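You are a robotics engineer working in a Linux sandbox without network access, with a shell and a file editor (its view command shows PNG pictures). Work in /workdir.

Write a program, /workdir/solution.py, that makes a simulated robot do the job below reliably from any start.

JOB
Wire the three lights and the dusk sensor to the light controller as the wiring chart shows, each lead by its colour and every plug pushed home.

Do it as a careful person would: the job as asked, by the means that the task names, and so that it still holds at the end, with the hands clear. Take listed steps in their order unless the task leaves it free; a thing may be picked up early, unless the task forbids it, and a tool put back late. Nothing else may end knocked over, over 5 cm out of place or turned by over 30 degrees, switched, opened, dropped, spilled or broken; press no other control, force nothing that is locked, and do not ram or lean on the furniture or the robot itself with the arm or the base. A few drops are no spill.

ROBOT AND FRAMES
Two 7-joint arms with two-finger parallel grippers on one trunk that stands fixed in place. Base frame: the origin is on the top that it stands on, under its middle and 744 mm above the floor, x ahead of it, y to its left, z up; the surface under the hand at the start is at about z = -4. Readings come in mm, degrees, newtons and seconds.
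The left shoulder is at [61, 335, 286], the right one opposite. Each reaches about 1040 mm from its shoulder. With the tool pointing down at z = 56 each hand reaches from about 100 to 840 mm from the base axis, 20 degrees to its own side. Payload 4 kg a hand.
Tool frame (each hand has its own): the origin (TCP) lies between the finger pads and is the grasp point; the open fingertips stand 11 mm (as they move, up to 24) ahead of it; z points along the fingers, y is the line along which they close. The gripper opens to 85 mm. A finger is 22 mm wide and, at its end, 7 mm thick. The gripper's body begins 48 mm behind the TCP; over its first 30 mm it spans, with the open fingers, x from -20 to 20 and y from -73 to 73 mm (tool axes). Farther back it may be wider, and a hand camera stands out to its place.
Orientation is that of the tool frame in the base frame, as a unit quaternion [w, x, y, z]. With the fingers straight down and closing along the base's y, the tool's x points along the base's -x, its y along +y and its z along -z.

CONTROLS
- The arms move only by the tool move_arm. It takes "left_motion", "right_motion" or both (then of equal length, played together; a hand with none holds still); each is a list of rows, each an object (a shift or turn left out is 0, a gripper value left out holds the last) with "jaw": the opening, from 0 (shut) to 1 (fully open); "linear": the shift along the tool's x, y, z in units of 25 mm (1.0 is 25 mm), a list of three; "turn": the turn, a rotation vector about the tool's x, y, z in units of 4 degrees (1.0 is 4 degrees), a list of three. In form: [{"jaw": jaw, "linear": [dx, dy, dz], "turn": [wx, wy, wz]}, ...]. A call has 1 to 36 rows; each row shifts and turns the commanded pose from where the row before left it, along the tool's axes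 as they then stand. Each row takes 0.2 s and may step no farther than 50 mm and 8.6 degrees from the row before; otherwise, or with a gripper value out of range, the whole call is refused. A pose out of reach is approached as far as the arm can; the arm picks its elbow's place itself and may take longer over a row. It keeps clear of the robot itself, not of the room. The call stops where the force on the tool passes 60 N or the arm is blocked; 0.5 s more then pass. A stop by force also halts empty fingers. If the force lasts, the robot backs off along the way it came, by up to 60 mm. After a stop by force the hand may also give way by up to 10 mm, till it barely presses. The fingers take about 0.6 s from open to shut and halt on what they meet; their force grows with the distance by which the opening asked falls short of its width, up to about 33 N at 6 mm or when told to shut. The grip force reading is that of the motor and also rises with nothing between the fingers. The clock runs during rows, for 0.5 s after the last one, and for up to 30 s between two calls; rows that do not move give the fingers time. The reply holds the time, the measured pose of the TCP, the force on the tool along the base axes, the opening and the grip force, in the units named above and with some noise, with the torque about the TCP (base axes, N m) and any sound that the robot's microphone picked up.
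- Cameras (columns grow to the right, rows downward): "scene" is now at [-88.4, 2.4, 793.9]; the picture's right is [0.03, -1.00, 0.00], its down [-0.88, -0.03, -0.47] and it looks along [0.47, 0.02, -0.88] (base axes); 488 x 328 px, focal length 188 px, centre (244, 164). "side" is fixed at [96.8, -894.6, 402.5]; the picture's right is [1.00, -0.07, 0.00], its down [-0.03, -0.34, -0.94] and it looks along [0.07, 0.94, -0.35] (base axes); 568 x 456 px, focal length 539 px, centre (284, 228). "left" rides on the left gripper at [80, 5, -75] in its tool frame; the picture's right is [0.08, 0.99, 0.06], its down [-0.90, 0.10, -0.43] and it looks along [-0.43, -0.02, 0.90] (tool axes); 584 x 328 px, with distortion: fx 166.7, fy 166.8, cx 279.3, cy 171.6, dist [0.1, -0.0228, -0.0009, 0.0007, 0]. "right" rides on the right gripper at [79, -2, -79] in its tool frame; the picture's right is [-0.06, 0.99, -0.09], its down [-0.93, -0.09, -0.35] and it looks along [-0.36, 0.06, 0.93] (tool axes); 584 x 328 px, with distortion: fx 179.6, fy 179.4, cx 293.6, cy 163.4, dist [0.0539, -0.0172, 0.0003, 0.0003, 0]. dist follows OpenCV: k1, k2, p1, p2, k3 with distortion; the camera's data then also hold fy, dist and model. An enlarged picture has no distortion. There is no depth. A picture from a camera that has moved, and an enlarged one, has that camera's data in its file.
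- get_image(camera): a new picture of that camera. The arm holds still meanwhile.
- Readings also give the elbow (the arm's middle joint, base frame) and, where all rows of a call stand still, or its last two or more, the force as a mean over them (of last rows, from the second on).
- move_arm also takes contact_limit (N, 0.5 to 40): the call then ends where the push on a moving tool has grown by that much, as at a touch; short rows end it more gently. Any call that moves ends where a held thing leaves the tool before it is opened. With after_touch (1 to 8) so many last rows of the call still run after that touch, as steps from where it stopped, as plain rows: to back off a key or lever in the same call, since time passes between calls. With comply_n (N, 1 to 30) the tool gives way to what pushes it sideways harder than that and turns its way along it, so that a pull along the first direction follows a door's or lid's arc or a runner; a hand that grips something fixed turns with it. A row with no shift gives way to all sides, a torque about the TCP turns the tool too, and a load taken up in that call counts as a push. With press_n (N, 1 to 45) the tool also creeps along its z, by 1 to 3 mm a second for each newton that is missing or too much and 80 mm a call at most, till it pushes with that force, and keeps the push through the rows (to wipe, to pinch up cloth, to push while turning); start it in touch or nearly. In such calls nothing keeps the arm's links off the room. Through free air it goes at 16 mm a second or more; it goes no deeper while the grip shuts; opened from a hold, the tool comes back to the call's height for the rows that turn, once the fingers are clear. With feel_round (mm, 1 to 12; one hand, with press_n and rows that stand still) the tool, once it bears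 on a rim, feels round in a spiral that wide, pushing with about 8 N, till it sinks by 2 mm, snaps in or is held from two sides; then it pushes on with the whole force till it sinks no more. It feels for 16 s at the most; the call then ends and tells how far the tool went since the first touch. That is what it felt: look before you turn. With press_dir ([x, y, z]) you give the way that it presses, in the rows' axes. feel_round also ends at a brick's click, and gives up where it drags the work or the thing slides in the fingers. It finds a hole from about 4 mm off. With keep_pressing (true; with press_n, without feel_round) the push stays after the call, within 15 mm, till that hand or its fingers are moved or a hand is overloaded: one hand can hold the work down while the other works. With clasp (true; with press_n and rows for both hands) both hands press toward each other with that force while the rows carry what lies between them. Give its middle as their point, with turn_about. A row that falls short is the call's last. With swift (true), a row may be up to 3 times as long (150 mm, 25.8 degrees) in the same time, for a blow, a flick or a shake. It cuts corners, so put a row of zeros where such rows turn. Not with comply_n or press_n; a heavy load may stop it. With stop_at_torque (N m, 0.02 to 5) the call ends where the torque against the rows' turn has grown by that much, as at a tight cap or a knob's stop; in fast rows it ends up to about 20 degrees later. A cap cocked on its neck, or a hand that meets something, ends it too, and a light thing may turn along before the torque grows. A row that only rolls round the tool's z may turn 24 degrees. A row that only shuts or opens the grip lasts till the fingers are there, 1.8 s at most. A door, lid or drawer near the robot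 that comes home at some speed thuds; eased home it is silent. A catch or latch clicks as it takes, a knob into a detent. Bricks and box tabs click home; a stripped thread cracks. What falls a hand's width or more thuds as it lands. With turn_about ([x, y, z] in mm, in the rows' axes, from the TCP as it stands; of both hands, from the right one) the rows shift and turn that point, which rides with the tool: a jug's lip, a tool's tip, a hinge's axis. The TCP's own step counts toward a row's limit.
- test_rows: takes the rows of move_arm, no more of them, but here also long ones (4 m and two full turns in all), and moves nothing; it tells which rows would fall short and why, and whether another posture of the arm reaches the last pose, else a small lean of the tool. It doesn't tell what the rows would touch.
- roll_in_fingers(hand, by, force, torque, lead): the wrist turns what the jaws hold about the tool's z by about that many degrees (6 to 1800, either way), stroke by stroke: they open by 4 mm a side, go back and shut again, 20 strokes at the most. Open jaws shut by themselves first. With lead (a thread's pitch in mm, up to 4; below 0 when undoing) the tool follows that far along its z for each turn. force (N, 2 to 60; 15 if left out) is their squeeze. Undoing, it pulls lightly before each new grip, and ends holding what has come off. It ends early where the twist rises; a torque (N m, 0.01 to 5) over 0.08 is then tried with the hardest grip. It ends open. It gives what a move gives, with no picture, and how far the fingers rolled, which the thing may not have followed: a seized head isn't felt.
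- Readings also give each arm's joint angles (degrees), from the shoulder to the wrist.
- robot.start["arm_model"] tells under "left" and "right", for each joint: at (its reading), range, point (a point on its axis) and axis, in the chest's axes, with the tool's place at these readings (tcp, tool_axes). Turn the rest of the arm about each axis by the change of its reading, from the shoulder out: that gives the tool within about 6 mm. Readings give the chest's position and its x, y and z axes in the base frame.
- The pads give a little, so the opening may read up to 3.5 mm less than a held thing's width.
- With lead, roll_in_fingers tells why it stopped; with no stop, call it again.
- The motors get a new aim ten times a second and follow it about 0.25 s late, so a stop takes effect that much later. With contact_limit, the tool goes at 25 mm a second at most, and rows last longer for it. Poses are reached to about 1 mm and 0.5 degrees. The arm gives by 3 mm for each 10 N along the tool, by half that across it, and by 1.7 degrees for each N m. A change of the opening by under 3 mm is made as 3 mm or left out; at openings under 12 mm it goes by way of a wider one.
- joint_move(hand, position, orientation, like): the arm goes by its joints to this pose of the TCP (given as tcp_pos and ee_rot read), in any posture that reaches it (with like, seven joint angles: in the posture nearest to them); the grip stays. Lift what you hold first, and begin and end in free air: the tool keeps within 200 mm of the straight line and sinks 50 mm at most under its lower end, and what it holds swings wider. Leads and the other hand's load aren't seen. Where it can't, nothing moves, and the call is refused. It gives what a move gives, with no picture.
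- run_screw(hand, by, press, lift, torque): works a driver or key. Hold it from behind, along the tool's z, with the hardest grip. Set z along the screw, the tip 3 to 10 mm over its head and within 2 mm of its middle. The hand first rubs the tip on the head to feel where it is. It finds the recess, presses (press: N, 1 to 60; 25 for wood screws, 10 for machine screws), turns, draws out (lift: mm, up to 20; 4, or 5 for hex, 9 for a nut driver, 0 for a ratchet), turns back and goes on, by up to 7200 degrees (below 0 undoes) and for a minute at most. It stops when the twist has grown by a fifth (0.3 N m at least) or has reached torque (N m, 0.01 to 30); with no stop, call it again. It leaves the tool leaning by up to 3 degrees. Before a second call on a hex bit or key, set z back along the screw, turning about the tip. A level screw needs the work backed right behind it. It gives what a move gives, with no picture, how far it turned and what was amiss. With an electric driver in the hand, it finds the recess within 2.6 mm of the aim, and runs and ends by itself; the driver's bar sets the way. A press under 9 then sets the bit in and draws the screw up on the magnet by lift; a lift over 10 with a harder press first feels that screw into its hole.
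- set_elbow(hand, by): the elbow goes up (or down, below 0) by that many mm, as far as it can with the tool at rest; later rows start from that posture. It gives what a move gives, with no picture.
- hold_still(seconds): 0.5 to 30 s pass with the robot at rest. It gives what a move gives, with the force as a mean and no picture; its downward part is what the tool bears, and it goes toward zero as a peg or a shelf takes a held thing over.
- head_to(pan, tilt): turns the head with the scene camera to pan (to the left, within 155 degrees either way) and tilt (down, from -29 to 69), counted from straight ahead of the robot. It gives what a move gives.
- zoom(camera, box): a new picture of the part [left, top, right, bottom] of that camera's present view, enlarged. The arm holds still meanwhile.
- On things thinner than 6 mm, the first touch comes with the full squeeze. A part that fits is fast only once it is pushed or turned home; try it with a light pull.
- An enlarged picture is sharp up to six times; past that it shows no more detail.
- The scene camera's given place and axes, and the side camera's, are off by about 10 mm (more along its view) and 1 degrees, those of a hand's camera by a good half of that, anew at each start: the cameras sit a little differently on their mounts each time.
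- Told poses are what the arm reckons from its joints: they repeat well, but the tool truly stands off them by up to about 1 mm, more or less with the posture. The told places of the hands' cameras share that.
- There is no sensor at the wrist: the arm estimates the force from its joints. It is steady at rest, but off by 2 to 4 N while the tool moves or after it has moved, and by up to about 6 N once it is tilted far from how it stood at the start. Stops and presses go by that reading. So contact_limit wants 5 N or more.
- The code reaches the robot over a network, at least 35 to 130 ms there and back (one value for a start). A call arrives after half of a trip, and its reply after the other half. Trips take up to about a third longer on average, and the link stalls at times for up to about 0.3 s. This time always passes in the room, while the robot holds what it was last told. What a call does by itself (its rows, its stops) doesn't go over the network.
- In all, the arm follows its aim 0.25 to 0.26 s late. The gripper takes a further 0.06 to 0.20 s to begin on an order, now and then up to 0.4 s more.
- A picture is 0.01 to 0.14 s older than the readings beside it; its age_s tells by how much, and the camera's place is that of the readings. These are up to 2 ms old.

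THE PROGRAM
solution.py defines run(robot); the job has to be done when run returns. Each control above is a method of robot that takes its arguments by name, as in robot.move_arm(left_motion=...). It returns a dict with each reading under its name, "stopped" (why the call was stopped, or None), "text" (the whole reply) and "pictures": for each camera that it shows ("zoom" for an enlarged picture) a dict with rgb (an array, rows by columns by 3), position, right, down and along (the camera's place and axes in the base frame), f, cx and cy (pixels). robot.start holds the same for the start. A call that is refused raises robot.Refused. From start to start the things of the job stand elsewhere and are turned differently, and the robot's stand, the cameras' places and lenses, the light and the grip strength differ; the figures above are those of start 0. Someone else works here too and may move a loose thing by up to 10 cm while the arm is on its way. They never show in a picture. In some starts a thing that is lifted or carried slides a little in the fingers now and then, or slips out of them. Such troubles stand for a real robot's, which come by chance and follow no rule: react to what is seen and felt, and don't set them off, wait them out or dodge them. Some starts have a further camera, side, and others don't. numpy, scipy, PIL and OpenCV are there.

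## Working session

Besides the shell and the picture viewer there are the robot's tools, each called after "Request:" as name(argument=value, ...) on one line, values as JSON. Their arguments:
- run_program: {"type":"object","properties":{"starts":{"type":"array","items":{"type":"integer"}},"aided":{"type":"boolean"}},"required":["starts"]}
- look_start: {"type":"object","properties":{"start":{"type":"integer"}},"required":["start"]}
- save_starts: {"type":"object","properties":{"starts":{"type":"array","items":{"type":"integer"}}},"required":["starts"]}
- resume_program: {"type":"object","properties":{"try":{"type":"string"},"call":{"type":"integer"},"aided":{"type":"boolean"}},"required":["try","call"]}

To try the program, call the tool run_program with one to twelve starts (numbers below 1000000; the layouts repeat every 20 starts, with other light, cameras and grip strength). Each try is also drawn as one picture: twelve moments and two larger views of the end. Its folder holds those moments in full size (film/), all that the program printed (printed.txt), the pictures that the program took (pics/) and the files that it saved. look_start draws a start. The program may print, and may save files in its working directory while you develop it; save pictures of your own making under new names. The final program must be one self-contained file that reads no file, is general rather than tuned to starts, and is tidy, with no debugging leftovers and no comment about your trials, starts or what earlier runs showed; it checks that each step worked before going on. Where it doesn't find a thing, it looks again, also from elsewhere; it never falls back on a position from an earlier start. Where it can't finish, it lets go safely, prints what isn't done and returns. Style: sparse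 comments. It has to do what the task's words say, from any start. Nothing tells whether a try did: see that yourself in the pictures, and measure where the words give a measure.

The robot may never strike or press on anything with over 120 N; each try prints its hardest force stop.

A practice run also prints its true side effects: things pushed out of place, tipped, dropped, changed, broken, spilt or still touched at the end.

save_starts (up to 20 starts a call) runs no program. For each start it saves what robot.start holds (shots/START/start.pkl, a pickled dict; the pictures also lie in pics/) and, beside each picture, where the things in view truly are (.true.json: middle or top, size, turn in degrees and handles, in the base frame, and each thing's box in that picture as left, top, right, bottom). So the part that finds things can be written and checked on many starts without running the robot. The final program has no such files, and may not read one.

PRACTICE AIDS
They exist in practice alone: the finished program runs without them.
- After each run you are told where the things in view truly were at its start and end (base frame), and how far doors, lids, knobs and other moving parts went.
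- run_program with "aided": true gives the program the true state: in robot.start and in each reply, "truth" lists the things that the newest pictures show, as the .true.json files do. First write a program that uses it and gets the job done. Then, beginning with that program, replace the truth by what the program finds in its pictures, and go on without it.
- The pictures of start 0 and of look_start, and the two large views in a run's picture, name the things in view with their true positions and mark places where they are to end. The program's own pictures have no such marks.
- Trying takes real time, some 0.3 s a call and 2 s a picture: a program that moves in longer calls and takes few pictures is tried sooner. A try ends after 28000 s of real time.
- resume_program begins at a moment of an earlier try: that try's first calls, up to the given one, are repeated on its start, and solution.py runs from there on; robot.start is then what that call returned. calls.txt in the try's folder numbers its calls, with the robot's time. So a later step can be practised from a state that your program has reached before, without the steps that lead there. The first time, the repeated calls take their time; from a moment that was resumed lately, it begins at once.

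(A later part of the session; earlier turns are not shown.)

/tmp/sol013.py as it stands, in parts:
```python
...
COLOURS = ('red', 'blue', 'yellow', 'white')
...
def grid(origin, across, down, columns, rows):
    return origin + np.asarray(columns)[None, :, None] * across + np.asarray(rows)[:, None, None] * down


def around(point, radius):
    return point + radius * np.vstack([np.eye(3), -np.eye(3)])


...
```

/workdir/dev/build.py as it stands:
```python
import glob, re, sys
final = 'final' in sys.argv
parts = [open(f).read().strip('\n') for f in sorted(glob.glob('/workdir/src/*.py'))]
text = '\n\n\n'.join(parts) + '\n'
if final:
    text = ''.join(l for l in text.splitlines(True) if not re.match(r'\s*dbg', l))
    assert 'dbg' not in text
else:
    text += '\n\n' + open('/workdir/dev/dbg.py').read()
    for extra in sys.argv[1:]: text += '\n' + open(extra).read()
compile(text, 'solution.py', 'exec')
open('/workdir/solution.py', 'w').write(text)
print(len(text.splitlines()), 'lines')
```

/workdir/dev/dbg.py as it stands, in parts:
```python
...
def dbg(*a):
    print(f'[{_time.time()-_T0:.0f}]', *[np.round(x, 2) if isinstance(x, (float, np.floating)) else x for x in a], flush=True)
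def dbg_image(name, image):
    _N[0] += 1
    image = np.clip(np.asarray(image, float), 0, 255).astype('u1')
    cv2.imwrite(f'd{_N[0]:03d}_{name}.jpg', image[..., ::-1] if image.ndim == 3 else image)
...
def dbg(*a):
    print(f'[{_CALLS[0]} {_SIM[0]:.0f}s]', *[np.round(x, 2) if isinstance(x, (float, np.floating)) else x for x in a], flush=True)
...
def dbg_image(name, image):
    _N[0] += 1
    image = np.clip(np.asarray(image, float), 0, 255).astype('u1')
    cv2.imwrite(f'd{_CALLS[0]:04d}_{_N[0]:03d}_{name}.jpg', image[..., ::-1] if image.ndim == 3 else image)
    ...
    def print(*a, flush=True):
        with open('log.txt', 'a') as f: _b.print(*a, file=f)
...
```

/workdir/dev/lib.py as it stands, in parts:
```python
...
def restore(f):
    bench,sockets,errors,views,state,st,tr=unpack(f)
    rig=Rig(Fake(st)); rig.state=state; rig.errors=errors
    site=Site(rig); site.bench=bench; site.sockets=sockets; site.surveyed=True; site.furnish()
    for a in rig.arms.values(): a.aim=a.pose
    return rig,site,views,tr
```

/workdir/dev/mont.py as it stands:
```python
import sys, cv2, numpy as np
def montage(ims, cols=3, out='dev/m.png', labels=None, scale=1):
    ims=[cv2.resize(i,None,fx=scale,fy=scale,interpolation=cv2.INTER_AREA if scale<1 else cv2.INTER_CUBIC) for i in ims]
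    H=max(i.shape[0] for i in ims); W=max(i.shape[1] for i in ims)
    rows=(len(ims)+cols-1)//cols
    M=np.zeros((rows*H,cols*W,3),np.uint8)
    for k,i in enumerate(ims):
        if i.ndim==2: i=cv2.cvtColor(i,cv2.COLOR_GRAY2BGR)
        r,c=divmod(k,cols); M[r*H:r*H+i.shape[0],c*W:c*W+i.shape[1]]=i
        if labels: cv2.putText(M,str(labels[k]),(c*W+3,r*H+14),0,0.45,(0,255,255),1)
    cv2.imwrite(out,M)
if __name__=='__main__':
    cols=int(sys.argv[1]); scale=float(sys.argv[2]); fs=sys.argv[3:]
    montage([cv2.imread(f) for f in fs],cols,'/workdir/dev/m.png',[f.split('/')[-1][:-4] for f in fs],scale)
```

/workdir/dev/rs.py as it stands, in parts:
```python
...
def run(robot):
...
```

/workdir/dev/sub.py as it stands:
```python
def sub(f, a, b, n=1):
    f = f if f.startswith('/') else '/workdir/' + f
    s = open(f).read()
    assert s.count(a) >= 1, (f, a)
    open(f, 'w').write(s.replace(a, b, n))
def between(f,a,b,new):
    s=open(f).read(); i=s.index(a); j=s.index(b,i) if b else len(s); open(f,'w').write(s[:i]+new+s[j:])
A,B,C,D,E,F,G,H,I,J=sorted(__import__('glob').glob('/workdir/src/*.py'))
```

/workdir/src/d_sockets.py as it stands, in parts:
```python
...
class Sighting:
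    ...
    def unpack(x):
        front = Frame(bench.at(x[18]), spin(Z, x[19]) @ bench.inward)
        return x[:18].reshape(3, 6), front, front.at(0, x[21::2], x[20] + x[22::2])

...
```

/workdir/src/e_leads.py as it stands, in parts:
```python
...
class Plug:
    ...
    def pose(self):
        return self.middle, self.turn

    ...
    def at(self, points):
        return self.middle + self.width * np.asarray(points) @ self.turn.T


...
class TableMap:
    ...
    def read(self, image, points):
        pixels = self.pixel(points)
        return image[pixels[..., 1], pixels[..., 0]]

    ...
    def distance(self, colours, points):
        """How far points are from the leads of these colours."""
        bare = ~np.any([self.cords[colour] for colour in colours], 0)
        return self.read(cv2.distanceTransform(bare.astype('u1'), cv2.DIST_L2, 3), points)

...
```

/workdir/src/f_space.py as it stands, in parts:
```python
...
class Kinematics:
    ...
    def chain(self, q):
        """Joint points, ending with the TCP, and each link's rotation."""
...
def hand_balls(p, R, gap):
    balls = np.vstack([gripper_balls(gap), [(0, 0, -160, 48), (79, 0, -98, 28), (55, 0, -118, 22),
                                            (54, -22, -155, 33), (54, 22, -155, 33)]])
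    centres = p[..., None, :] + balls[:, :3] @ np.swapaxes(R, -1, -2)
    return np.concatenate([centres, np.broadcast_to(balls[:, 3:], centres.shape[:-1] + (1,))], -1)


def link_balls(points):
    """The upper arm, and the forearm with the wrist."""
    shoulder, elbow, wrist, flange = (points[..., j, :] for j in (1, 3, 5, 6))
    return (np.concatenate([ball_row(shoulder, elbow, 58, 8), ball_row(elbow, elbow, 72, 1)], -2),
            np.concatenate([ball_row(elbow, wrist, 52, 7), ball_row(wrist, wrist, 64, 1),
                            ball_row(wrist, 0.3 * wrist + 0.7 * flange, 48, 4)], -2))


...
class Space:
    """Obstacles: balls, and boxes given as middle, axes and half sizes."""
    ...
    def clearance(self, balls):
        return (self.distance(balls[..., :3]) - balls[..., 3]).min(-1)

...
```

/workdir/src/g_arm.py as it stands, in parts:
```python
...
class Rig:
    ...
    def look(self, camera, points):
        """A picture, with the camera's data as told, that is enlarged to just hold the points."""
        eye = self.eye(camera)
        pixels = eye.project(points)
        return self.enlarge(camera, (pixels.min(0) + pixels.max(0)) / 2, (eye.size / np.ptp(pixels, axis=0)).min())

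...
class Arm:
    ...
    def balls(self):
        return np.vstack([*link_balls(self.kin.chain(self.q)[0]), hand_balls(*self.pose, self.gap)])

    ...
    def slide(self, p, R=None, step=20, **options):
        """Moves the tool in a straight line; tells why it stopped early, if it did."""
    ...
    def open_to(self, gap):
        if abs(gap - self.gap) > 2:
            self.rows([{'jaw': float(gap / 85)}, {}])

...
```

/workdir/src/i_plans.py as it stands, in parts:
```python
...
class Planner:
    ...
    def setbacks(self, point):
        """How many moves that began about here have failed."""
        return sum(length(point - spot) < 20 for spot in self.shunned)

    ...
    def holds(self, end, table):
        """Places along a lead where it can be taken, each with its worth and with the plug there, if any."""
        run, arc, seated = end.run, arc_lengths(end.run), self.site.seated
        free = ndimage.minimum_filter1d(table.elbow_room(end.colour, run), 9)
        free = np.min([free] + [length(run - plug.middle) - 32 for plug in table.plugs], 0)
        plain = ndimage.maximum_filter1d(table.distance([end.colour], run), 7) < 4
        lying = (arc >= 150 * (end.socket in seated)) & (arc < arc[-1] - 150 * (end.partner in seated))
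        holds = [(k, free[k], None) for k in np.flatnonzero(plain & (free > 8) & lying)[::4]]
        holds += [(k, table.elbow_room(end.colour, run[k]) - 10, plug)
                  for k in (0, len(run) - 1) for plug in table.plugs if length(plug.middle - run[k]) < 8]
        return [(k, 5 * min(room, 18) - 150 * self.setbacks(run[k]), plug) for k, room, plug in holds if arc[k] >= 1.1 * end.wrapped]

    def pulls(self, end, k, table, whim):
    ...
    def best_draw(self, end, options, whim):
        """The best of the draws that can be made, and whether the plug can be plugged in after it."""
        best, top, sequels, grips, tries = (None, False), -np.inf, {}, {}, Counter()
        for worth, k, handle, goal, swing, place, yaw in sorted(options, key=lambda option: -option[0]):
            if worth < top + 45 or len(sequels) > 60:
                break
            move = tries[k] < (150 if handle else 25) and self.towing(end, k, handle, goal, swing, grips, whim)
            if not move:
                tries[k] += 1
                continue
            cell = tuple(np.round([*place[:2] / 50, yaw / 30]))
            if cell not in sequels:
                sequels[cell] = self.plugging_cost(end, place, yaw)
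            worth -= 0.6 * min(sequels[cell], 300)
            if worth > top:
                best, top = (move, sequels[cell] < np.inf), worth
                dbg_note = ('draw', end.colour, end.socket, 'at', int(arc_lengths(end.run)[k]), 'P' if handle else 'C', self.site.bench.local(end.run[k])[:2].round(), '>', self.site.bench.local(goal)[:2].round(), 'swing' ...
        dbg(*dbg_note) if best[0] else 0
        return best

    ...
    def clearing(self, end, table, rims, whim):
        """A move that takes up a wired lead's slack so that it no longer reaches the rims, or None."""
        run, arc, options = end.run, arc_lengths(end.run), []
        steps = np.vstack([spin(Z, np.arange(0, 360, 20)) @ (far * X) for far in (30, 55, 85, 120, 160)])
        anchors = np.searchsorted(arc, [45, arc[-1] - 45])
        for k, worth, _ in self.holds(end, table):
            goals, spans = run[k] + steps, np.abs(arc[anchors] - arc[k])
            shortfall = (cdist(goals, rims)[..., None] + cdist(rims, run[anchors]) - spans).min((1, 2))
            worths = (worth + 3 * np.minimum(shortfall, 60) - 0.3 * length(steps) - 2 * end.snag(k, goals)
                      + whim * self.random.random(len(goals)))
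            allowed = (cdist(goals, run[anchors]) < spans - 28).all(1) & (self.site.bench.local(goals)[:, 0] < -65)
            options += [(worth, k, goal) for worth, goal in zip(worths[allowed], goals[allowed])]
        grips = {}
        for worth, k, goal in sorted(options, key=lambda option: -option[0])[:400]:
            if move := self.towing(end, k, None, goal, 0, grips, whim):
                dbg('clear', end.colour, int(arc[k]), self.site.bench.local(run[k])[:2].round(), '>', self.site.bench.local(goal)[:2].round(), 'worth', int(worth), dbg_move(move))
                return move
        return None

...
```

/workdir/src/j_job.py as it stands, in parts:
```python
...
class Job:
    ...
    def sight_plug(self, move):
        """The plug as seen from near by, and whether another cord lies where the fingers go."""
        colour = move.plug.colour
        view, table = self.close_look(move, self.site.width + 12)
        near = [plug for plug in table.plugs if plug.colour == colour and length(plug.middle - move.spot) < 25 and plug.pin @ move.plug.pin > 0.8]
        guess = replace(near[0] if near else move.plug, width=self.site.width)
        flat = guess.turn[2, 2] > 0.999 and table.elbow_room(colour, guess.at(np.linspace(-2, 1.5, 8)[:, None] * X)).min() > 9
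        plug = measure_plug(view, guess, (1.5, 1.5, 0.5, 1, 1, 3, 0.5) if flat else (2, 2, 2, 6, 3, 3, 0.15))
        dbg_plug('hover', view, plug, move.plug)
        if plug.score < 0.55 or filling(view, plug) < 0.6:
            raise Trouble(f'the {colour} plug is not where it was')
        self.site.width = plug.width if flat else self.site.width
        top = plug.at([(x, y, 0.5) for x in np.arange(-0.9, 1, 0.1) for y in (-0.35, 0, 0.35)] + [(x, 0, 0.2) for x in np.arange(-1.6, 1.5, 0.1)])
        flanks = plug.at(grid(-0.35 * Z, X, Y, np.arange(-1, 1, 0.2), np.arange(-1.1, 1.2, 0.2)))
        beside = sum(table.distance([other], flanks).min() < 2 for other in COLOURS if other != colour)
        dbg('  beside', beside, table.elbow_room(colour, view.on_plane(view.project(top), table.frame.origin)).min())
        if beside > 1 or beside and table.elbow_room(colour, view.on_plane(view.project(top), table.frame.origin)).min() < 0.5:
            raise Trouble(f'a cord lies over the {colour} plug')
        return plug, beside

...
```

View /workdir/dev/m.png

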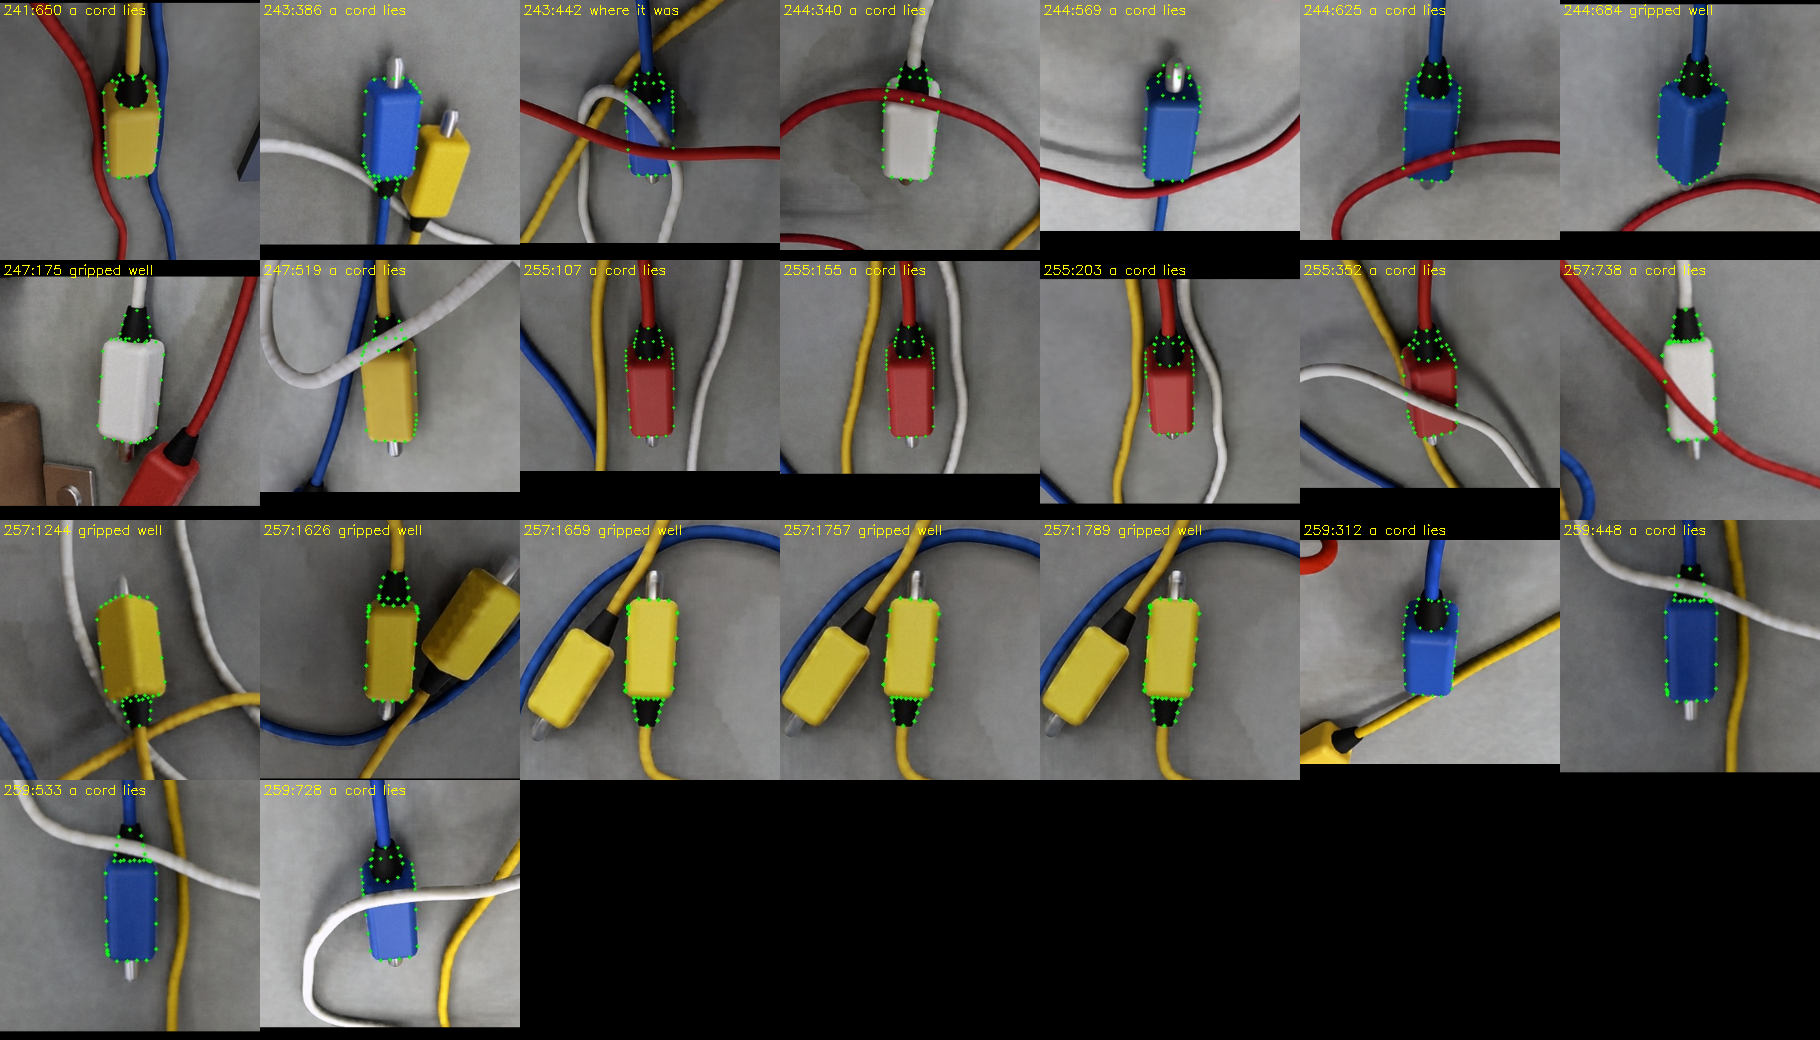

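```bash
cd /workdir && cat > /tmp/e.py <<'EOF'
exec(open('/workdir/dev/sub.py').read())
sub(J, "for x in np.arange(-1.6, 1.5, 0.1)])", "for x in np.arange(1, 1.5, 0.1)])")
sub(J, '''        flanks = plug.at(grid(-0.35 * Z, X, Y, np.arange(-1, 1, 0.2), np.arange(-1.1, 1.2, 0.2)))
        beside = sum(table.distance([other], flanks).min() < 2 for other in COLOURS if other != colour)
''', '''        flanks = plug.at(grid(-0.35 * Z, X, Y, np.linspace(-1, 0.8, 10), np.linspace(-1.1, 1.1, 12))).reshape(2, -1, 3)
        beside = sum(table.distance([other], flanks).min(1) < 2 for other in COLOURS if other != colour).max()
''')
sub(I, "for k, room, plug in holds if arc[k] >= 1.1 * end.wrapped]", "for k, room, plug in holds\n                if arc[k] >= 1.1 * end.wrapped and self.setbacks(run[k]) < 2]")
sub(I, "key=lambda option: -option[0])[:400]:", "key=lambda option: -option[0]):")
EOF
python3 /tmp/e.py; cat dev/rs.py; sed -n '968,992p' runs/024_start257/calls.txt | cut -c1-150; grep -n -e '^\[9[78][0-9] ' runs/024_start257/log.txt | cut -c1-160
```

```text
# build a solution.py that resumes with the state saved in a try: rs.py TRY CALL BODYFILE
import sys,base64,zlib
R,CALL,BODY=sys.argv[1],int(sys.argv[2]),sys.argv[3]
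exec(open('/workdir/dev/lib.py').read())
os.system('python3 /workdir/dev/build.py')
raw=pickle.load(open(glob.glob(f'/workdir/runs/{R}/*site.pkl')[0],'rb'))
st=raw[5]
for p in st['pictures'].values(): p['rgb']=np.zeros_like(p['rgb'])
f=[f for f in sorted(glob.glob(f'/workdir/runs/{R}/*views.pkl')) if int(os.path.basename(f)[1:5])<=CALL][-1]
v=pickle.load(open(f,'rb')); v[5]['rgb']=np.zeros_like(v[5]['rgb'])
blob=base64.b64encode(zlib.compress(pickle.dumps([raw[0],raw[1],raw[2],st,v[2],v[3],v[5]])))
open('/workdir/solution.py','a').write(f'''
def _back(t):
    if isinstance(t,list): return [_back(x) for x in t]
    if isinstance(t,dict):
        d={{k:_back(x) for k,x in t.items() if k!='_cls'}}
        return globals()[t['_cls']](**d) if '_cls' in t else d
    return t
def run(robot):
    import base64,zlib,types
    bench,sockets,errors,st,seated,table,head=_back(_pickle.loads(zlib.decompress(base64.b64decode({blob!r}))))
    rig=Rig(types.SimpleNamespace(start=st)); rig.robot=robot; rig.errors=errors; rig.head=head; rig.table=bench.origin[2]=table
    _TRUTH['saved']=1
    rig.call('hold_still',seconds=0.5)
    for a in rig.arms.values(): a.aim=a.pose
    site=Site(rig); site.bench=bench; site.sockets=sockets; site.surveyed=True; site.seated=seated
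    site.chart={{'red':('A','STEP'),'blue':('B','POST'),'yellow':('C','SENSOR'),'white':('D','SPOT')}}
    if seated: site.width=list(seated.values())[-1].width
    def seat(*names):
        for c,ns in site.chart.items():
            for n in ns:
                if n in names and n not in seated: s=sockets[n]; seated[n]=Plug(c,s.at(-site.width),spin(Z,heading(s.inward)),site.width)
        site.furnish()
    site.furnish(); job=Job(site)
'''+''.join('    '+l for l in open(BODY)))
968 1586.7 s move_arm
969 1589.0 s move_arm
970 1591.3 s move_arm
971 1593.6 s move_arm
972 1596.2 s move_arm
973 1597.7 s move_arm
974 1601.0 s move_arm
975 1604.3 s move_arm
976 1607.7 s move_arm
977 1609.3 s move_arm
978 1613.1 s move_arm
979 1614.5 s move_arm
980 1616.1 s move_arm
981 1617.5 s move_arm
982 1619.1 s move_arm
983 1622.6 s move_arm
984 1626.0 s move_arm
985 1629.5 s move_arm
986 1633.1 s move_arm
987 1635.9 s joint_move
988 1638.8 s joint_move
989 1638.8 s zoom
990 1639.0 s zoom
991 1639.0 s zoom
992 1639.1 s zoom
579:[970 1591s]   > move_arm None ['stops so far: 1']
580:[971 1594s]   > move_arm None ['stops so far: 1']
581:[972 1596s]   > move_arm None ['stops so far: 1']
582:[973 1598s]   > move_arm None ['stops so far: 1']
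583:[974 1601s]   > move_arm None ['stops so far: 1']
584:[975 1604s]   > move_arm None ['stops so far: 1']
585:[976 1608s]   > move_arm None ['stops so far: 1']
586:[977 1609s]   > move_arm stopped in row 2 (left hand): the force on the tool changed by as much as was asked; the commanded pose now lies on the row's line,
587:[977 1609s] shake [ -51.  -163.1  244.1] [ 6.3 -1.6 -3.1]
588:[978 1613s]   > move_arm None ['stops so far: 1']
589:[979 1614s]   > move_arm None ['stops so far: 1']
590:[980 1616s]   > move_arm None ['stops so far: 1']
591:[981 1618s]   > move_arm None ['stops so far: 1']
592:[982 1619s]   > move_arm None ['stops so far: 1']
593:[983 1623s]   > move_arm None ['stops so far: 1']
594:[984 1626s]   > move_arm None ['stops so far: 1']
595:[985 1630s]   > move_arm None ['stops so far: 1']
596:[986 1633s]   > move_arm None ['stops so far: 1']
597:[987 1636s]   > joint_move None ['stops so far: 1']
598:[988 1639s]   > joint_move None ['stops so far: 1']
```

```bash
cd /workdir && cat > /tmp/b.py <<'EOF'
arm=rig.arms['left']
def shot(n):
    p=arm.pose[0]
    for cam in ('scene','left','right'):
        try: dbg_image(n+cam, rig.look(cam, around(p, 90 if cam!='left' else 70)).rgb)
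        except Exception as e: print(e)
    dbg(n,p,arm.gap,arm.force)
shot('a')
arm.open_to(27)
shot('b')
arm.slide(arm.pose[0]+70*Z,contact_limit=9)
shot('c')
arm.slide(arm.pose[0]+70*Z,contact_limit=9)
shot('d')
EOF
python3 dev/rs.py 024_start257 972 /tmp/b.py; grep -e '^\[9[56][0-9] ' runs/024_start257/log.txt | grep -v 'stops so far' | cut -c1-100
```

```text
2214 lines
[956 1565s] ends [('red', 'A', [-67.0, 32.0], None, 0), ('yellow', 'C', [-68.0, 419.0], 0.97, 0), ('
[956 1565s]   rank red A 1 0 0.8 -55.16
[956 1565s]   rank yellow C 1 1 -2.0 -379.75
[956 1565s]   rank yellow SENSOR 1 1 -2.0 198.64
[956 1565s]   snag A 66.43 False
[956 1565s] draw red A at 103 C [-149.   90.] > [-296.    5.] swing 52 worth 61 to [-194.   19.] the
[956 1565s] try red A draw l t0 l-6 r0 c34 n9 h71
[966 1582s]   cord grip 1.3 [ 1.6 -1.1 -0.2] 1.76
```

Request:
resume_program(try="024_start257", call=972)

```text
start 257: the program ran to its end; ended at 1605 s after 16 calls; force stops 0; side effects: dl red lead is still touched; picture: runs/025_start257/film.png
truly, at the start (base frame, mm): red lead middle [158.0, -101.0, 3.0]; red plug middle [192.0, 167.0, 7.0], turned -75.0 degrees; red plug middle [128.0, -371.0, 7.0], turned -170.0 degrees; blue lead middle [9.0, -295.0, 2.0]; blue plug middle [111.0, -72.0, 7.0], turned -133.0 degrees; blue plug middle [80.0, -520.0, 7.0], turned -49.0 degrees; yellow lead middle [185.0, -42.0, 2.0]; yellow plug middle [159.0, 230.0, 7.0], turned -25.0 degrees; yellow plug middle [177.0, -309.0, 9.0], turned 166.0 degrees; white lead middle [160.0, -182.0, 2.0]; white plug middle [130.0, 89.0, 7.0], turned 143.0 degrees; white plug middle [180.0, -453.0, 7.0], turned -126.0 degrees; wiring chart middle [502.0, -221.0, 125.0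], turned -92.0 degrees
truly, at the end (base frame, mm): red lead middle [69.0, 54.0, 28.0]; red plug middle [228.0, 30.0, 38.0], turned -90.0 degrees; red plug middle [43.0, -126.0, 13.0], turned -79.0 degrees; blue lead middle [182.0, 16.0, 18.0]; blue plug middle [230.0, 151.0, 38.0], turned 88.0 degrees; blue plug middle [226.0, -144.0, 38.0], turned 93.0 degrees; yellow lead middle [145.0, -32.0, 3.0]; yellow plug middle [189.0, 236.0, 7.0], turned 139.0 degrees; yellow plug middle [112.0, -302.0, 7.0], turned 81.0 degrees; white lead middle [134.0, -151.0, 8.0]; white plug middle [127.0, 121.0, 7.0], turned 85.0 degrees; white plug middle [222.0, -369.0, 38.0], turned 89.0 degrees
```

```bash
cd /workdir; cat runs/025_start257/log.txt | cut -c1-150; python3 dev/mont.py 3 0.8 $(ls runs/025_start257/d0*.jpg)
```

```text
[1 1596s]   > hold_still None ['stops so far: 2']
[4 1596s] a [ -54.6 -162.3   30.6] 0.0 [1.6 0.  0.7]
[5 1598s]   > move_arm None ['stops so far: 2']
[8 1598s] b [ -54.7 -162.2   30.6] 26.9 [1.5 0.3 0.6]
[9 1601s]   > move_arm None ['stops so far: 2']
[12 1601s] c [ -54.9 -161.6  100.9] 26.9 [ 0.9 -2.1  0. ]
[13 1605s]   > move_arm None ['stops so far: 2']
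[16 1605s] d [ -54.1 -161.6  171.3] 26.9 [2.4 0.2 1.5]
```

View /workdir/dev/m.png

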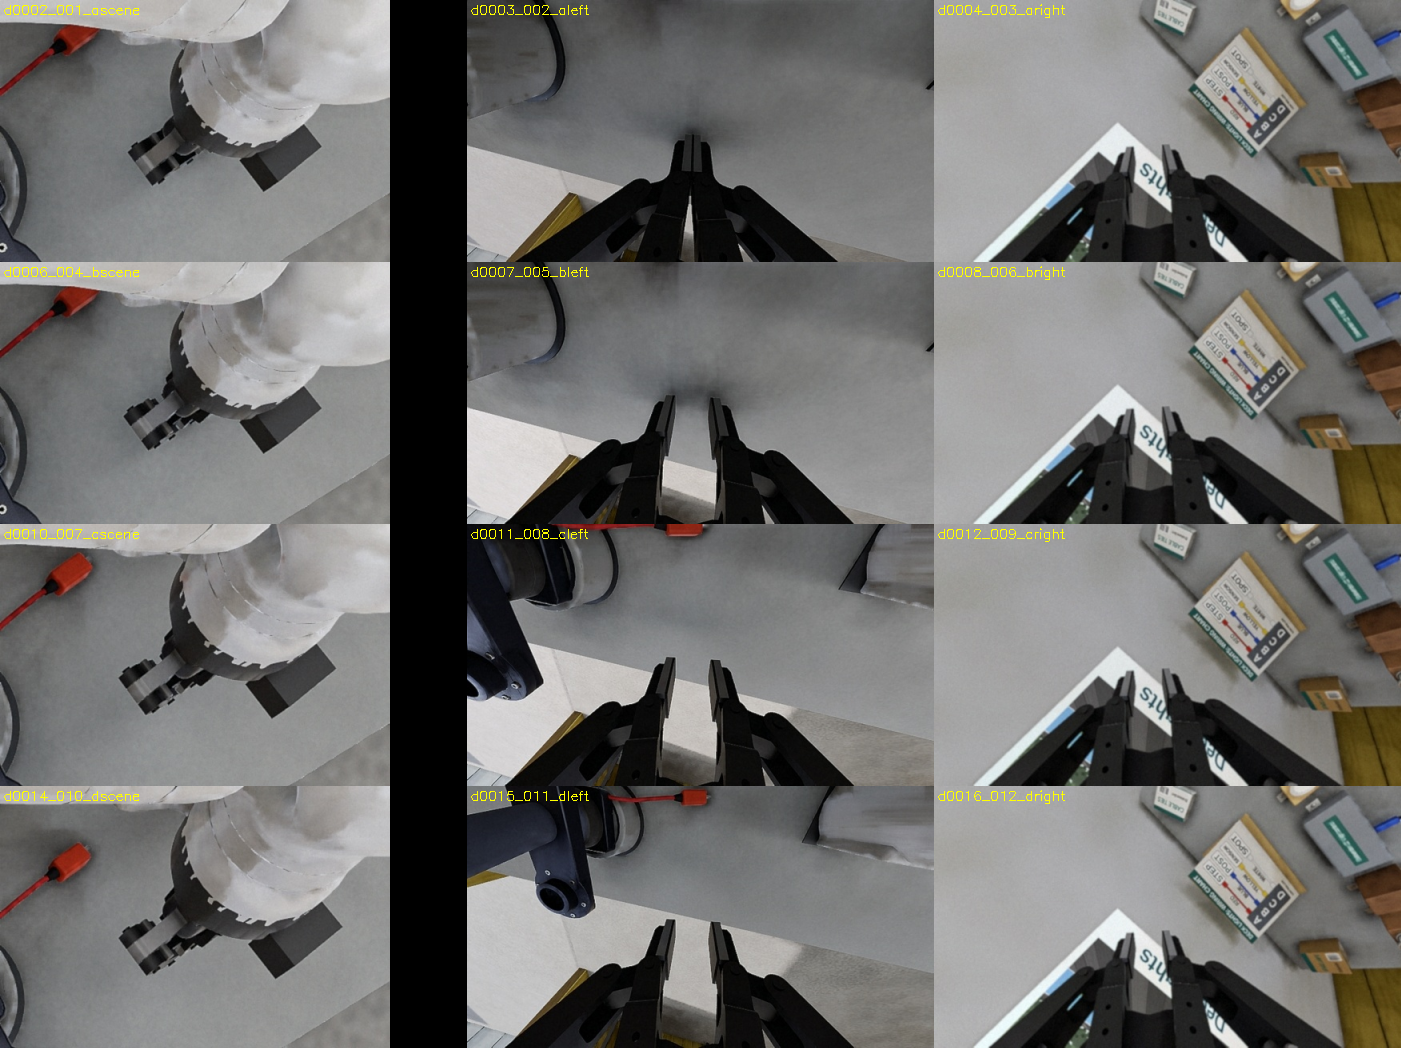

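```bash
cd /workdir && sed -n 75,142p src/f_space.py; cat > /tmp/a.py <<'EOF'
exec(open('/workdir/dev/at.py').read())
for r,c,q,off in [('024_start247',705,[83.2,56.6,3.9,70,29,66.5,40.1],[-0.9,-4.1,18]),('024_start259',359,[89.5,53.9,7.8,79,44.1,44.3,60.2],[3.1,-11.6,19.3])]:
    rig,site,views,tr=restore(glob.glob(f'/workdir/runs/{r}/*site.pkl')[0])
    f=[f for f in sorted(glob.glob(f'/workdir/runs/{r}/*views.pkl')) if int(os.path.basename(f)[1:5])<=c and unpack(f)[0][0].camera=='scene'][-1]
    rig.state=unpack(f)[4]
    a=rig.arms['right']; p,R=a.kin.pose(np.array(q)); hb=hand_balls(p,R,17)
    o=Space(rig.arms['left'].balls(),[]); up,fo=link_balls(a.kin.chain(np.array(q))[0])
    print(r,'p',p,'z',R[:,2],'x',R[:,0],'stand',rig.stand.clearance(hb),'other',o.clearance(hb),'links',o.clearance(fo),rig.stand.clearance(fo),'left q',rig.arms['left'].q)
    d=[rig.stand.clearance(b[None]) for b in hb]; k=np.argmin(d); print(' ball',(hb[k,:3]-p)@R,hb[k],rig.posts[0])
EOF
python3 /tmp/a.py; grep -h -A1 'would meet' runs/0[12]*/log.txt runs/01[0-5]*/printed.txt | cut -c1-220 | head
```

```text
def gripper_balls(gap):
    """The gripper in its tool frame, as rows of centre and radius."""
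    y = gap / 2
    pad = [(7, 4, 4.5, 4.5), (4.5, 7, 18, 8), (4.5, 7, 32, 8), (4, 17, 51, 15)]
    finger = np.array([(x, y + out, finger_reach(gap) - back, r) for side, out, back, r in pad for x in (-side, side)]
                      + [(0, 15, -42, 22), (0, 38 + y / 2, -48, 20), (0, 46 + y / 3, -70, 22)])
    return np.vstack([finger, finger * [1, -1, 1, 1], [(0, 0, -88, 39), (0, 0, -120, 46), (-38, 0, -106, 27)]])


def hand_balls(p, R, gap):
    balls = np.vstack([gripper_balls(gap), [(0, 0, -160, 48), (79, 0, -98, 28), (55, 0, -118, 22),
                                            (54, -22, -155, 33), (54, 22, -155, 33)]])
    centres = p[..., None, :] + balls[:, :3] @ np.swapaxes(R, -1, -2)
    return np.concatenate([centres, np.broadcast_to(balls[:, 3:], centres.shape[:-1] + (1,))], -1)


def link_balls(points):
    """The upper arm, and the forearm with the wrist."""
    shoulder, elbow, wrist, flange = (points[..., j, :] for j in (1, 3, 5, 6))
    return (np.concatenate([ball_row(shoulder, elbow, 58, 8), ball_row(elbow, elbow, 72, 1)], -2),
            np.concatenate([ball_row(elbow, wrist, 52, 7), ball_row(wrist, wrist, 64, 1),
                            ball_row(wrist, 0.3 * wrist + 0.7 * flange, 48, 4)], -2))


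@dataclass
class Space:
    """Obstacles: balls, and boxes given as middle, axes and half sizes."""
    balls: np.ndarray
    boxes: list

    def plus(self, *balls):
        return Space(np.vstack([self.balls, *balls]), self.boxes)

    def distance(self, points):
        flat = points.reshape(-1, 3)
        gap = (cdist(flat, self.balls[:, :3]) - self.balls[:, 3]).min(1)
        for middle, axes, half in self.boxes:
            outside = np.maximum(np.abs((flat - middle) @ axes.T) - half, 0)
            gap = np.minimum(gap, np.sqrt((outside * outside) @ np.ones(3)))
        return gap.reshape(points.shape[:-1])

    def clearance(self, balls):
        return (self.distance(balls[..., :3]) - balls[..., 3]).min(-1)

    def hides(self, eye, points):
        rays = points.reshape(-1, 3) - eye
        far, to_ball = length(rays)[:, None], self.balls[:, :3] - eye
        along = (rays / far).astype('f4') @ to_ball.T.astype('f4')
        tangent = np.sqrt(np.maximum(length(to_ball) ** 2 - self.balls[:, 3] ** 2, 0))
        hidden = ((tangent > 0) & (along > tangent) & (along < far + self.balls[:, 3] / 2)).any(1)
        for middle, axes, half in self.boxes:
            start, step = axes @ (eye - middle), rays @ axes.T + 1e-9
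            a, b = (-half - start) / step, (half - start) / step
            hidden |= np.maximum(np.minimum(a, b).max(1), 0) < np.minimum(np.maximum(a, b).min(1), 1)
        return hidden.reshape(points.shape[:-1])


def robot_stand(feet):
    """The camera mast with its head, and the arms' fixed columns."""
    balls = [ball_row([0, 0, 5], [0, 0, 40], 56, 3), ball_row([0, 0, 110], [-135, 0, 700], 28, 24), [[-135, 0, 810, 125]]]
    base = Frame(np.zeros(3), X)
    boxes = [base.box((-109, 79), (-29, 29), (66, 114)), base.box((-700, -110), (-20, 20), (0, 560))]
    for x, y, _ in feet:
        balls += [ball_row([x, y, 10], [x, y, 240], 52, 10), ball_row([x, y, 286], [x, y, 286], 68, 1)]
        boxes.append(base.box((x - 58, x + 58), (y - 58, y + 58), (-9, 3)))
    return Space(np.vstack(balls), boxes)


024_start247 p [293.7 195.1  65.1] z [ 0.5 -0.2 -0.9] x [-0.6  0.6 -0.5] stand 55.70919367597372 other 96.18293647036475 links 0.4118215700862322 -13.638007668619153 left q [-18.5 -14.9   0.5  60.    0.9  95.1  73.6]
 ball [  54.  -22. -155.] [175.4 249.2 167.5  33. ] [ 60.1 329.8   0. ]
024_start259 p [288.7 280.9  74.3] z [ 0.6  0.1 -0.8] x [-0.8  0.1 -0.6] stand 18.132369257069783 other 66.74961881703379 links -9.559081741339924 -24.583776736731565 left q [ -19.3  -14.8    0.6   59.7    0.    95.3 -120.1]
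 ball [  54.   22. -155.] [153.4 286.7 169.6  33. ] [ 60.1 330.1   0. ]
[723 963s]   > move_arm None ['right hand out of reach, approached as far as the arm can: row 2 (row 2: the arm would meet the other arm; short by 5.0 mm and 2.0 degrees)']
[723 963s]   ease right off [-0.9 -4.1 18. ] 7.56 F [ 1.3  0.  -0.8] q [83.2 56.6  3.9 70.  29.  66.5 40.1] plan None
--
[381 680s]   > move_arm None ['right hand out of reach, approached as far as the arm can: row 3 (row 3: the arm would meet the other arm; short by 6.0 mm and 4.0 degrees)']
[381 680s]   ease right off [  3.1 -11.6  19.3] 14.59 F [-0.3  1.2  0.6] q [89.5 53.9  7.8 79.  44.1 44.3 60.2] plan None
```

```bash
cd /workdir && grep -e '^\[3[345][0-9] ' runs/024_start241/log.txt | grep -v "None \['stops so far" | cut -c1-200 | head -24; echo; grep -e '^\[11[0-2][0-9] ' runs/024_start257/log.txt | grep -v "None \['stops so far" | cut -c1-200| head -24; grep -h 'pushed .* snap 1' runs/024_*/log.txt | awk '{printf "%d ", $4}'
```

```text
[333 517s]   held red score 0.88 fill 1.0 w 16.39 [ 0.4 -0.5  0.9] [-2.4 -0.7 -0.9] true None
[333 517s]   hole 0.89 [0.  0.3 0.6]
[335 520s]   > move_arm stopped in row 2 (left hand): the force on the tool changed by as much as was asked; the commanded pose now lies on the row's line, as far along as the tool got ["stopped in ro
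[335 520s]   push 1.68 short 9.9 F [0.2 1.6 4.8] turn 0.18
[336 521s]   push 5.93 short 8.68 F [-0.1 -1.  -0.6] turn 0.41
[337 522s]   push 11.77 short 7.6 F [0.  0.1 0.2] turn 0.61
[338 523s]   push 16.56 short 5.91 F [0.2 1.7 1.1] turn 0.49
[339 524s]   push 22.54 short 5.19 F [0.2 2.1 0.7] turn 0.45
[340 524s]   push 28.54 short 4.58 F [0.4 3.7 2.4] turn 0.64
[341 526s]   push 27.73 short 4.5 F [0.3 2.7 1.6] turn 0.54
[342 526s]   push 27.1 short 4.39 F [0.4 3.4 1.8] turn 0.77
[343 528s]   push 27.3 short 4.3 F [0.4 3.4 2.7] turn 0.86
[344 528s]   push 28.37 short 4.48 F [0.4 4.1 3.8] turn 0.39
[345 530s]   push 26.8 short 4.2 F [0.3 2.4 2.3] turn 0.86
[346 531s]   > move_arm stopped in row 2 (left hand): the arm was blocked; the commanded pose is now the measured one ['stops so far: 1', 'stopped in row 2 (left hand): the arm was blocked; the comman
[347 534s]   pushed 26.8 short -0.2 snap 0 off [1.9 1.7]
[349 536s]   > move_arm stopped in row 1 (left hand): the force on the tool passed its limit at 64 N (the readings are from after the stop); the commanded pose is now the measured one ['stops so far: 
[355 555s]   hop off left [  30.5  -43.3   47.4  108.7 -101.1   -7.    -3.5] [ -4.9 -22.4  46.9 109.  -94.1  30.3 -27.4] [ 0.5  0.3 -1. ]

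[1102 1848s]   held yellow score 0.98 fill 1.0 w 15.69 [-0.9 -0.2 -0. ] [0.8 1.4 0.1] true None
[1102 1848s]   hole 0.01 [ 0.  -0.7  0. ]
[1104 1850s]   push -0.0 short 10.53 F [-0.  -0.2  0.7] turn 0.1
[1105 1851s]   push 4.68 short 8.32 F [-0.  -1.8  3.6] turn 0.03
[1106 1852s]   push 9.99 short 6.22 F [-0.  -0.6  2.8] turn 0.62
[1107 1853s]   push 15.78 short 6.02 F [-0.  -1.3  0.2] turn 0.64
[1108 1854s]   push 23.86 short 5.62 F [-0.  -2.9  2. ] turn 0.78
[1109 1855s]   push 25.09 short 5.21 F [-0.  -0.9  3.9] turn 0.43
[1110 1856s]   push 24.77 short 5.02 F [-0.  -2.2  3.1] turn 0.87
[1111 1857s]   push 25.19 short 5.02 F [-0.  -0.9  5.1] turn 0.85
[1112 1858s]   push 24.5 short 5.12 F [-0.  -0.4  3.5] turn 0.46
[1113 1858s]   push 24.98 short 4.92 F [-0.  -1.3  3.1] turn 0.88
[1114 1860s]   push 26.29 short 5.02 F [-0.  -0.8  5.7] turn 0.6
[1115 1861s]   > move_arm stopped in row 2 (right hand): the arm was blocked; the commanded pose is now the measured one ['stops so far: 2', 'stopped in row 2 (right hand): the arm was blocked; the co
[1116 1864s]   pushed 26.29 short 2.1 snap 0 off [-1.8  3.2]
[1125 1873s]   > move_arm stopped in row 2 (right hand): the force on the tool changed by as much as was asked; the commanded pose now lies on the row's line, as far along as the tool got ['stops so f
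15 11 16 14 16 14 14 16 29 36 27 34 35 26 33 31 31 32 35 34 32 20 33 30 29 32 18 27 30 29 30 29 14 15 18 15 19 10 16 11 17 15 11 13 13 15 10 11 21 16 22 20 21 23 21 21 22 25 25 21 23 27 18 22 25 17 22 21 26 20 21 19 27 19 13 19 17 26 32 32 31 28 15 15 13 11 12 13 15 10 
```

```bash
cd /workdir && grep -e '^\[3\(4[5-9]\|5[0-4]\) ' runs/024_start241/log.txt | cut -c1-420; grep -c 'heard: snap' runs/024_*/log.txt | tr '\n' ' '; grep -e ' seat ' runs/024_start241/log.txt | cut -c1-120; grep -h -e 'pushed' runs/024_start241/log.txt | cut -c1-100;  grep -e '^\[8\(6[0-9]\|7[0-3]\) ' runs/024_start241/log.txt | grep -v "None \['stops so far: .'\]" | cut -c1-140
```

```text
[345 530s]   push 26.8 short 4.2 F [0.3 2.4 2.3] turn 0.86
[346 531s]   > move_arm stopped in row 2 (left hand): the arm was blocked; the commanded pose is now the measured one ['stops so far: 1', 'stopped in row 2 (left hand): the arm was blocked; the commanded pose is now the measured one']
[347 534s]   > move_arm None ['stops so far: 1']
[347 534s]   pushed 26.8 short -0.2 snap 0 off [1.9 1.7]
[348 535s]   > move_arm None ['stops so far: 1']
[349 536s]   > move_arm stopped in row 1 (left hand): the force on the tool passed its limit at 64 N (the readings are from after the stop); the commanded pose is now the measured one ['stops so far: 2, the hardest at 64 N', 'stopped in row 1 (left hand): the force on the tool passed its limit at 64 N (the readings are from after the stop); the commanded pose is now the measured one']
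[350 538s]   > move_arm None ['stops so far: 2, the hardest at 64 N']
[351 541s]   > move_arm None ['stops so far: 2, the hardest at 64 N']
[352 545s]   > move_arm None ['stops so far: 2, the hardest at 64 N']
[353 548s]   > move_arm None ['stops so far: 2, the hardest at 64 N']
[354 551s]   > joint_move None ['stops so far: 2, the hardest at 64 N']
runs/024_start240/log.txt:8 runs/024_start241/log.txt:7 runs/024_start242/log.txt:8 runs/024_start243/log.txt:8 runs/024_start244/log.txt:8 runs/024_start245/log.txt:8 runs/024_start247/log.txt:7 runs/024_start249/log.txt:8 runs/024_start251/log.txt:8 runs/024_start255/log.txt:7 runs/024_start257/log.txt:5 runs/024_start259/log.txt:8 [959 1420s]   seat red score 0.95 fill 1.0 w 16.58 [-0.9 -0.5 -0. ] [ 0.2 -0.3  0.2] true None
[960 1420s]   seat red score 0.95 fill 1.0 w 16.62 [-2.4  0.4  0.1] [-0.   0.5 -0.2] true None
[961 1420s]   seat white score 0.96 fill 1.0 w 16.75 [-0.5 -0.2 -0. ] [ 0.4 -0.4  0.1] true None
[962 1420s]   seat white score 0.93 fill 1.0 w 16.65 [-0.7 -0.4 -0. ] [ 0.1 -0.5  0.2] true None
[963 1420s]   seat yellow score 0.92 fill 1.0 w 16.56 [-1.  -0.5 -0. ] [-0.2 -0.3 -0.2] true None
[964 1420s]   seat yellow score 0.92 fill 1.0 w 16.47 [-0.6 -0.1 -0. ] [ 0.2 -0.2  0. ] true None
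[965 1420s]   seat blue score 0.93 fill 1.0 w 16.44 [-0.5  0.3  0.1] [-0.2  0.2 -0.2] true None
[966 1420s]   seat blue score 0.91 fill 1.0 w 16.5 [-0.3 -0.2 -0. ] [-0.  -0.1  0.1] true None
[163 240s]   pushed 29.73 short -0.08 snap 1 off [0.1 0.3]
[347 534s]   pushed 26.8 short -0.2 snap 0 off [1.9 1.7]
[409 619s]   pushed 36.39 short 0.03 snap 1 off [-0.1  0.2]
[513 769s]   pushed 27.37 short 0.98 snap 1 off [-0.1  0.7]
[616 918s]   pushed 34.78 short -0.0 snap 1 off [0.1 0.3]
[759 1134s]   pushed 35.32 short 0.58 snap 1 off [-0.1  0.8]
[872 1309s]   pushed 26.41 short 0.47 snap 1 off [1.4 0.8]
[925 1380s]   pushed 33.97 short 0.21 snap 1 off [-0.4  0.9]
[860 1295s]   > move_arm None ['stops so far: 2, the hardest at 64 N']
[860 1295s]   push 8.05 short 7.36 F [ 0.2  2.  -1.4] turn 0.34
[861 1296s]   > move_arm None ['stops so far: 2, the hardest at 64 N']
[861 1296s]   push 15.01 short 7.27 F [0.1 1.2 2.8] turn 0.57
[862 1297s]   > move_arm None ['stops so far: 2, the hardest at 64 N']
[862 1297s]   push 20.17 short 6.67 F [0.1 0.6 0.3] turn 0.32
[863 1298s]   > move_arm None ['stops so far: 2, the hardest at 64 N']
[863 1298s]   push 24.2 short 4.97 F [0.2 1.6 1.4] turn 0.51
[864 1299s]   > move_arm None ['heard: snap', 'stops so far: 2, the hardest at 64 N']
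[864 1299s]   push 24.82 short 1.82 F [0.1 0.8 2.9] turn 0.31
[865 1300s]   > move_arm None ['stops so far: 2, the hardest at 64 N']
[865 1300s]   push 26.98 short 0.79 F [0.  0.3 1.8] turn 0.31
[866 1301s]   > move_arm None ['stops so far: 2, the hardest at 64 N']
[866 1301s]   push 27.58 short 0.72 F [0.  0.3 0.6] turn 0.19
[867 1302s]   > move_arm None ['stops so far: 2, the hardest at 64 N']
[867 1302s]   push 28.15 short 0.64 F [-0. -0.  3.] turn 0.77
[868 1303s]   > move_arm None ['stops so far: 2, the hardest at 64 N']
[868 1303s]   push 28.58 short 0.64 F [0.  0.2 4.6] turn 0.78
[869 1304s]   > move_arm None ['stops so far: 2, the hardest at 64 N']
[869 1304s]   push 27.21 short 0.64 F [0.1 0.6 2. ] turn 0.87
[870 1305s]   > move_arm None ['stops so far: 2, the hardest at 64 N']
[870 1305s]   push 26.41 short 0.74 F [0.1 0.7 1.1] turn 0.77
[871 1306s]   > move_arm stopped in row 2 (left hand): the arm was blocked; the commanded pose is now the measured one ['stops so far: 3, th
[872 1309s]   > move_arm None ['stops so far: 3, the hardest at 64 N']
[872 1309s]   pushed 26.41 short 0.47 snap 1 off [1.4 0.8]
[873 1310s]   > move_arm None ['stops so far: 3, the hardest at 64 N']
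```

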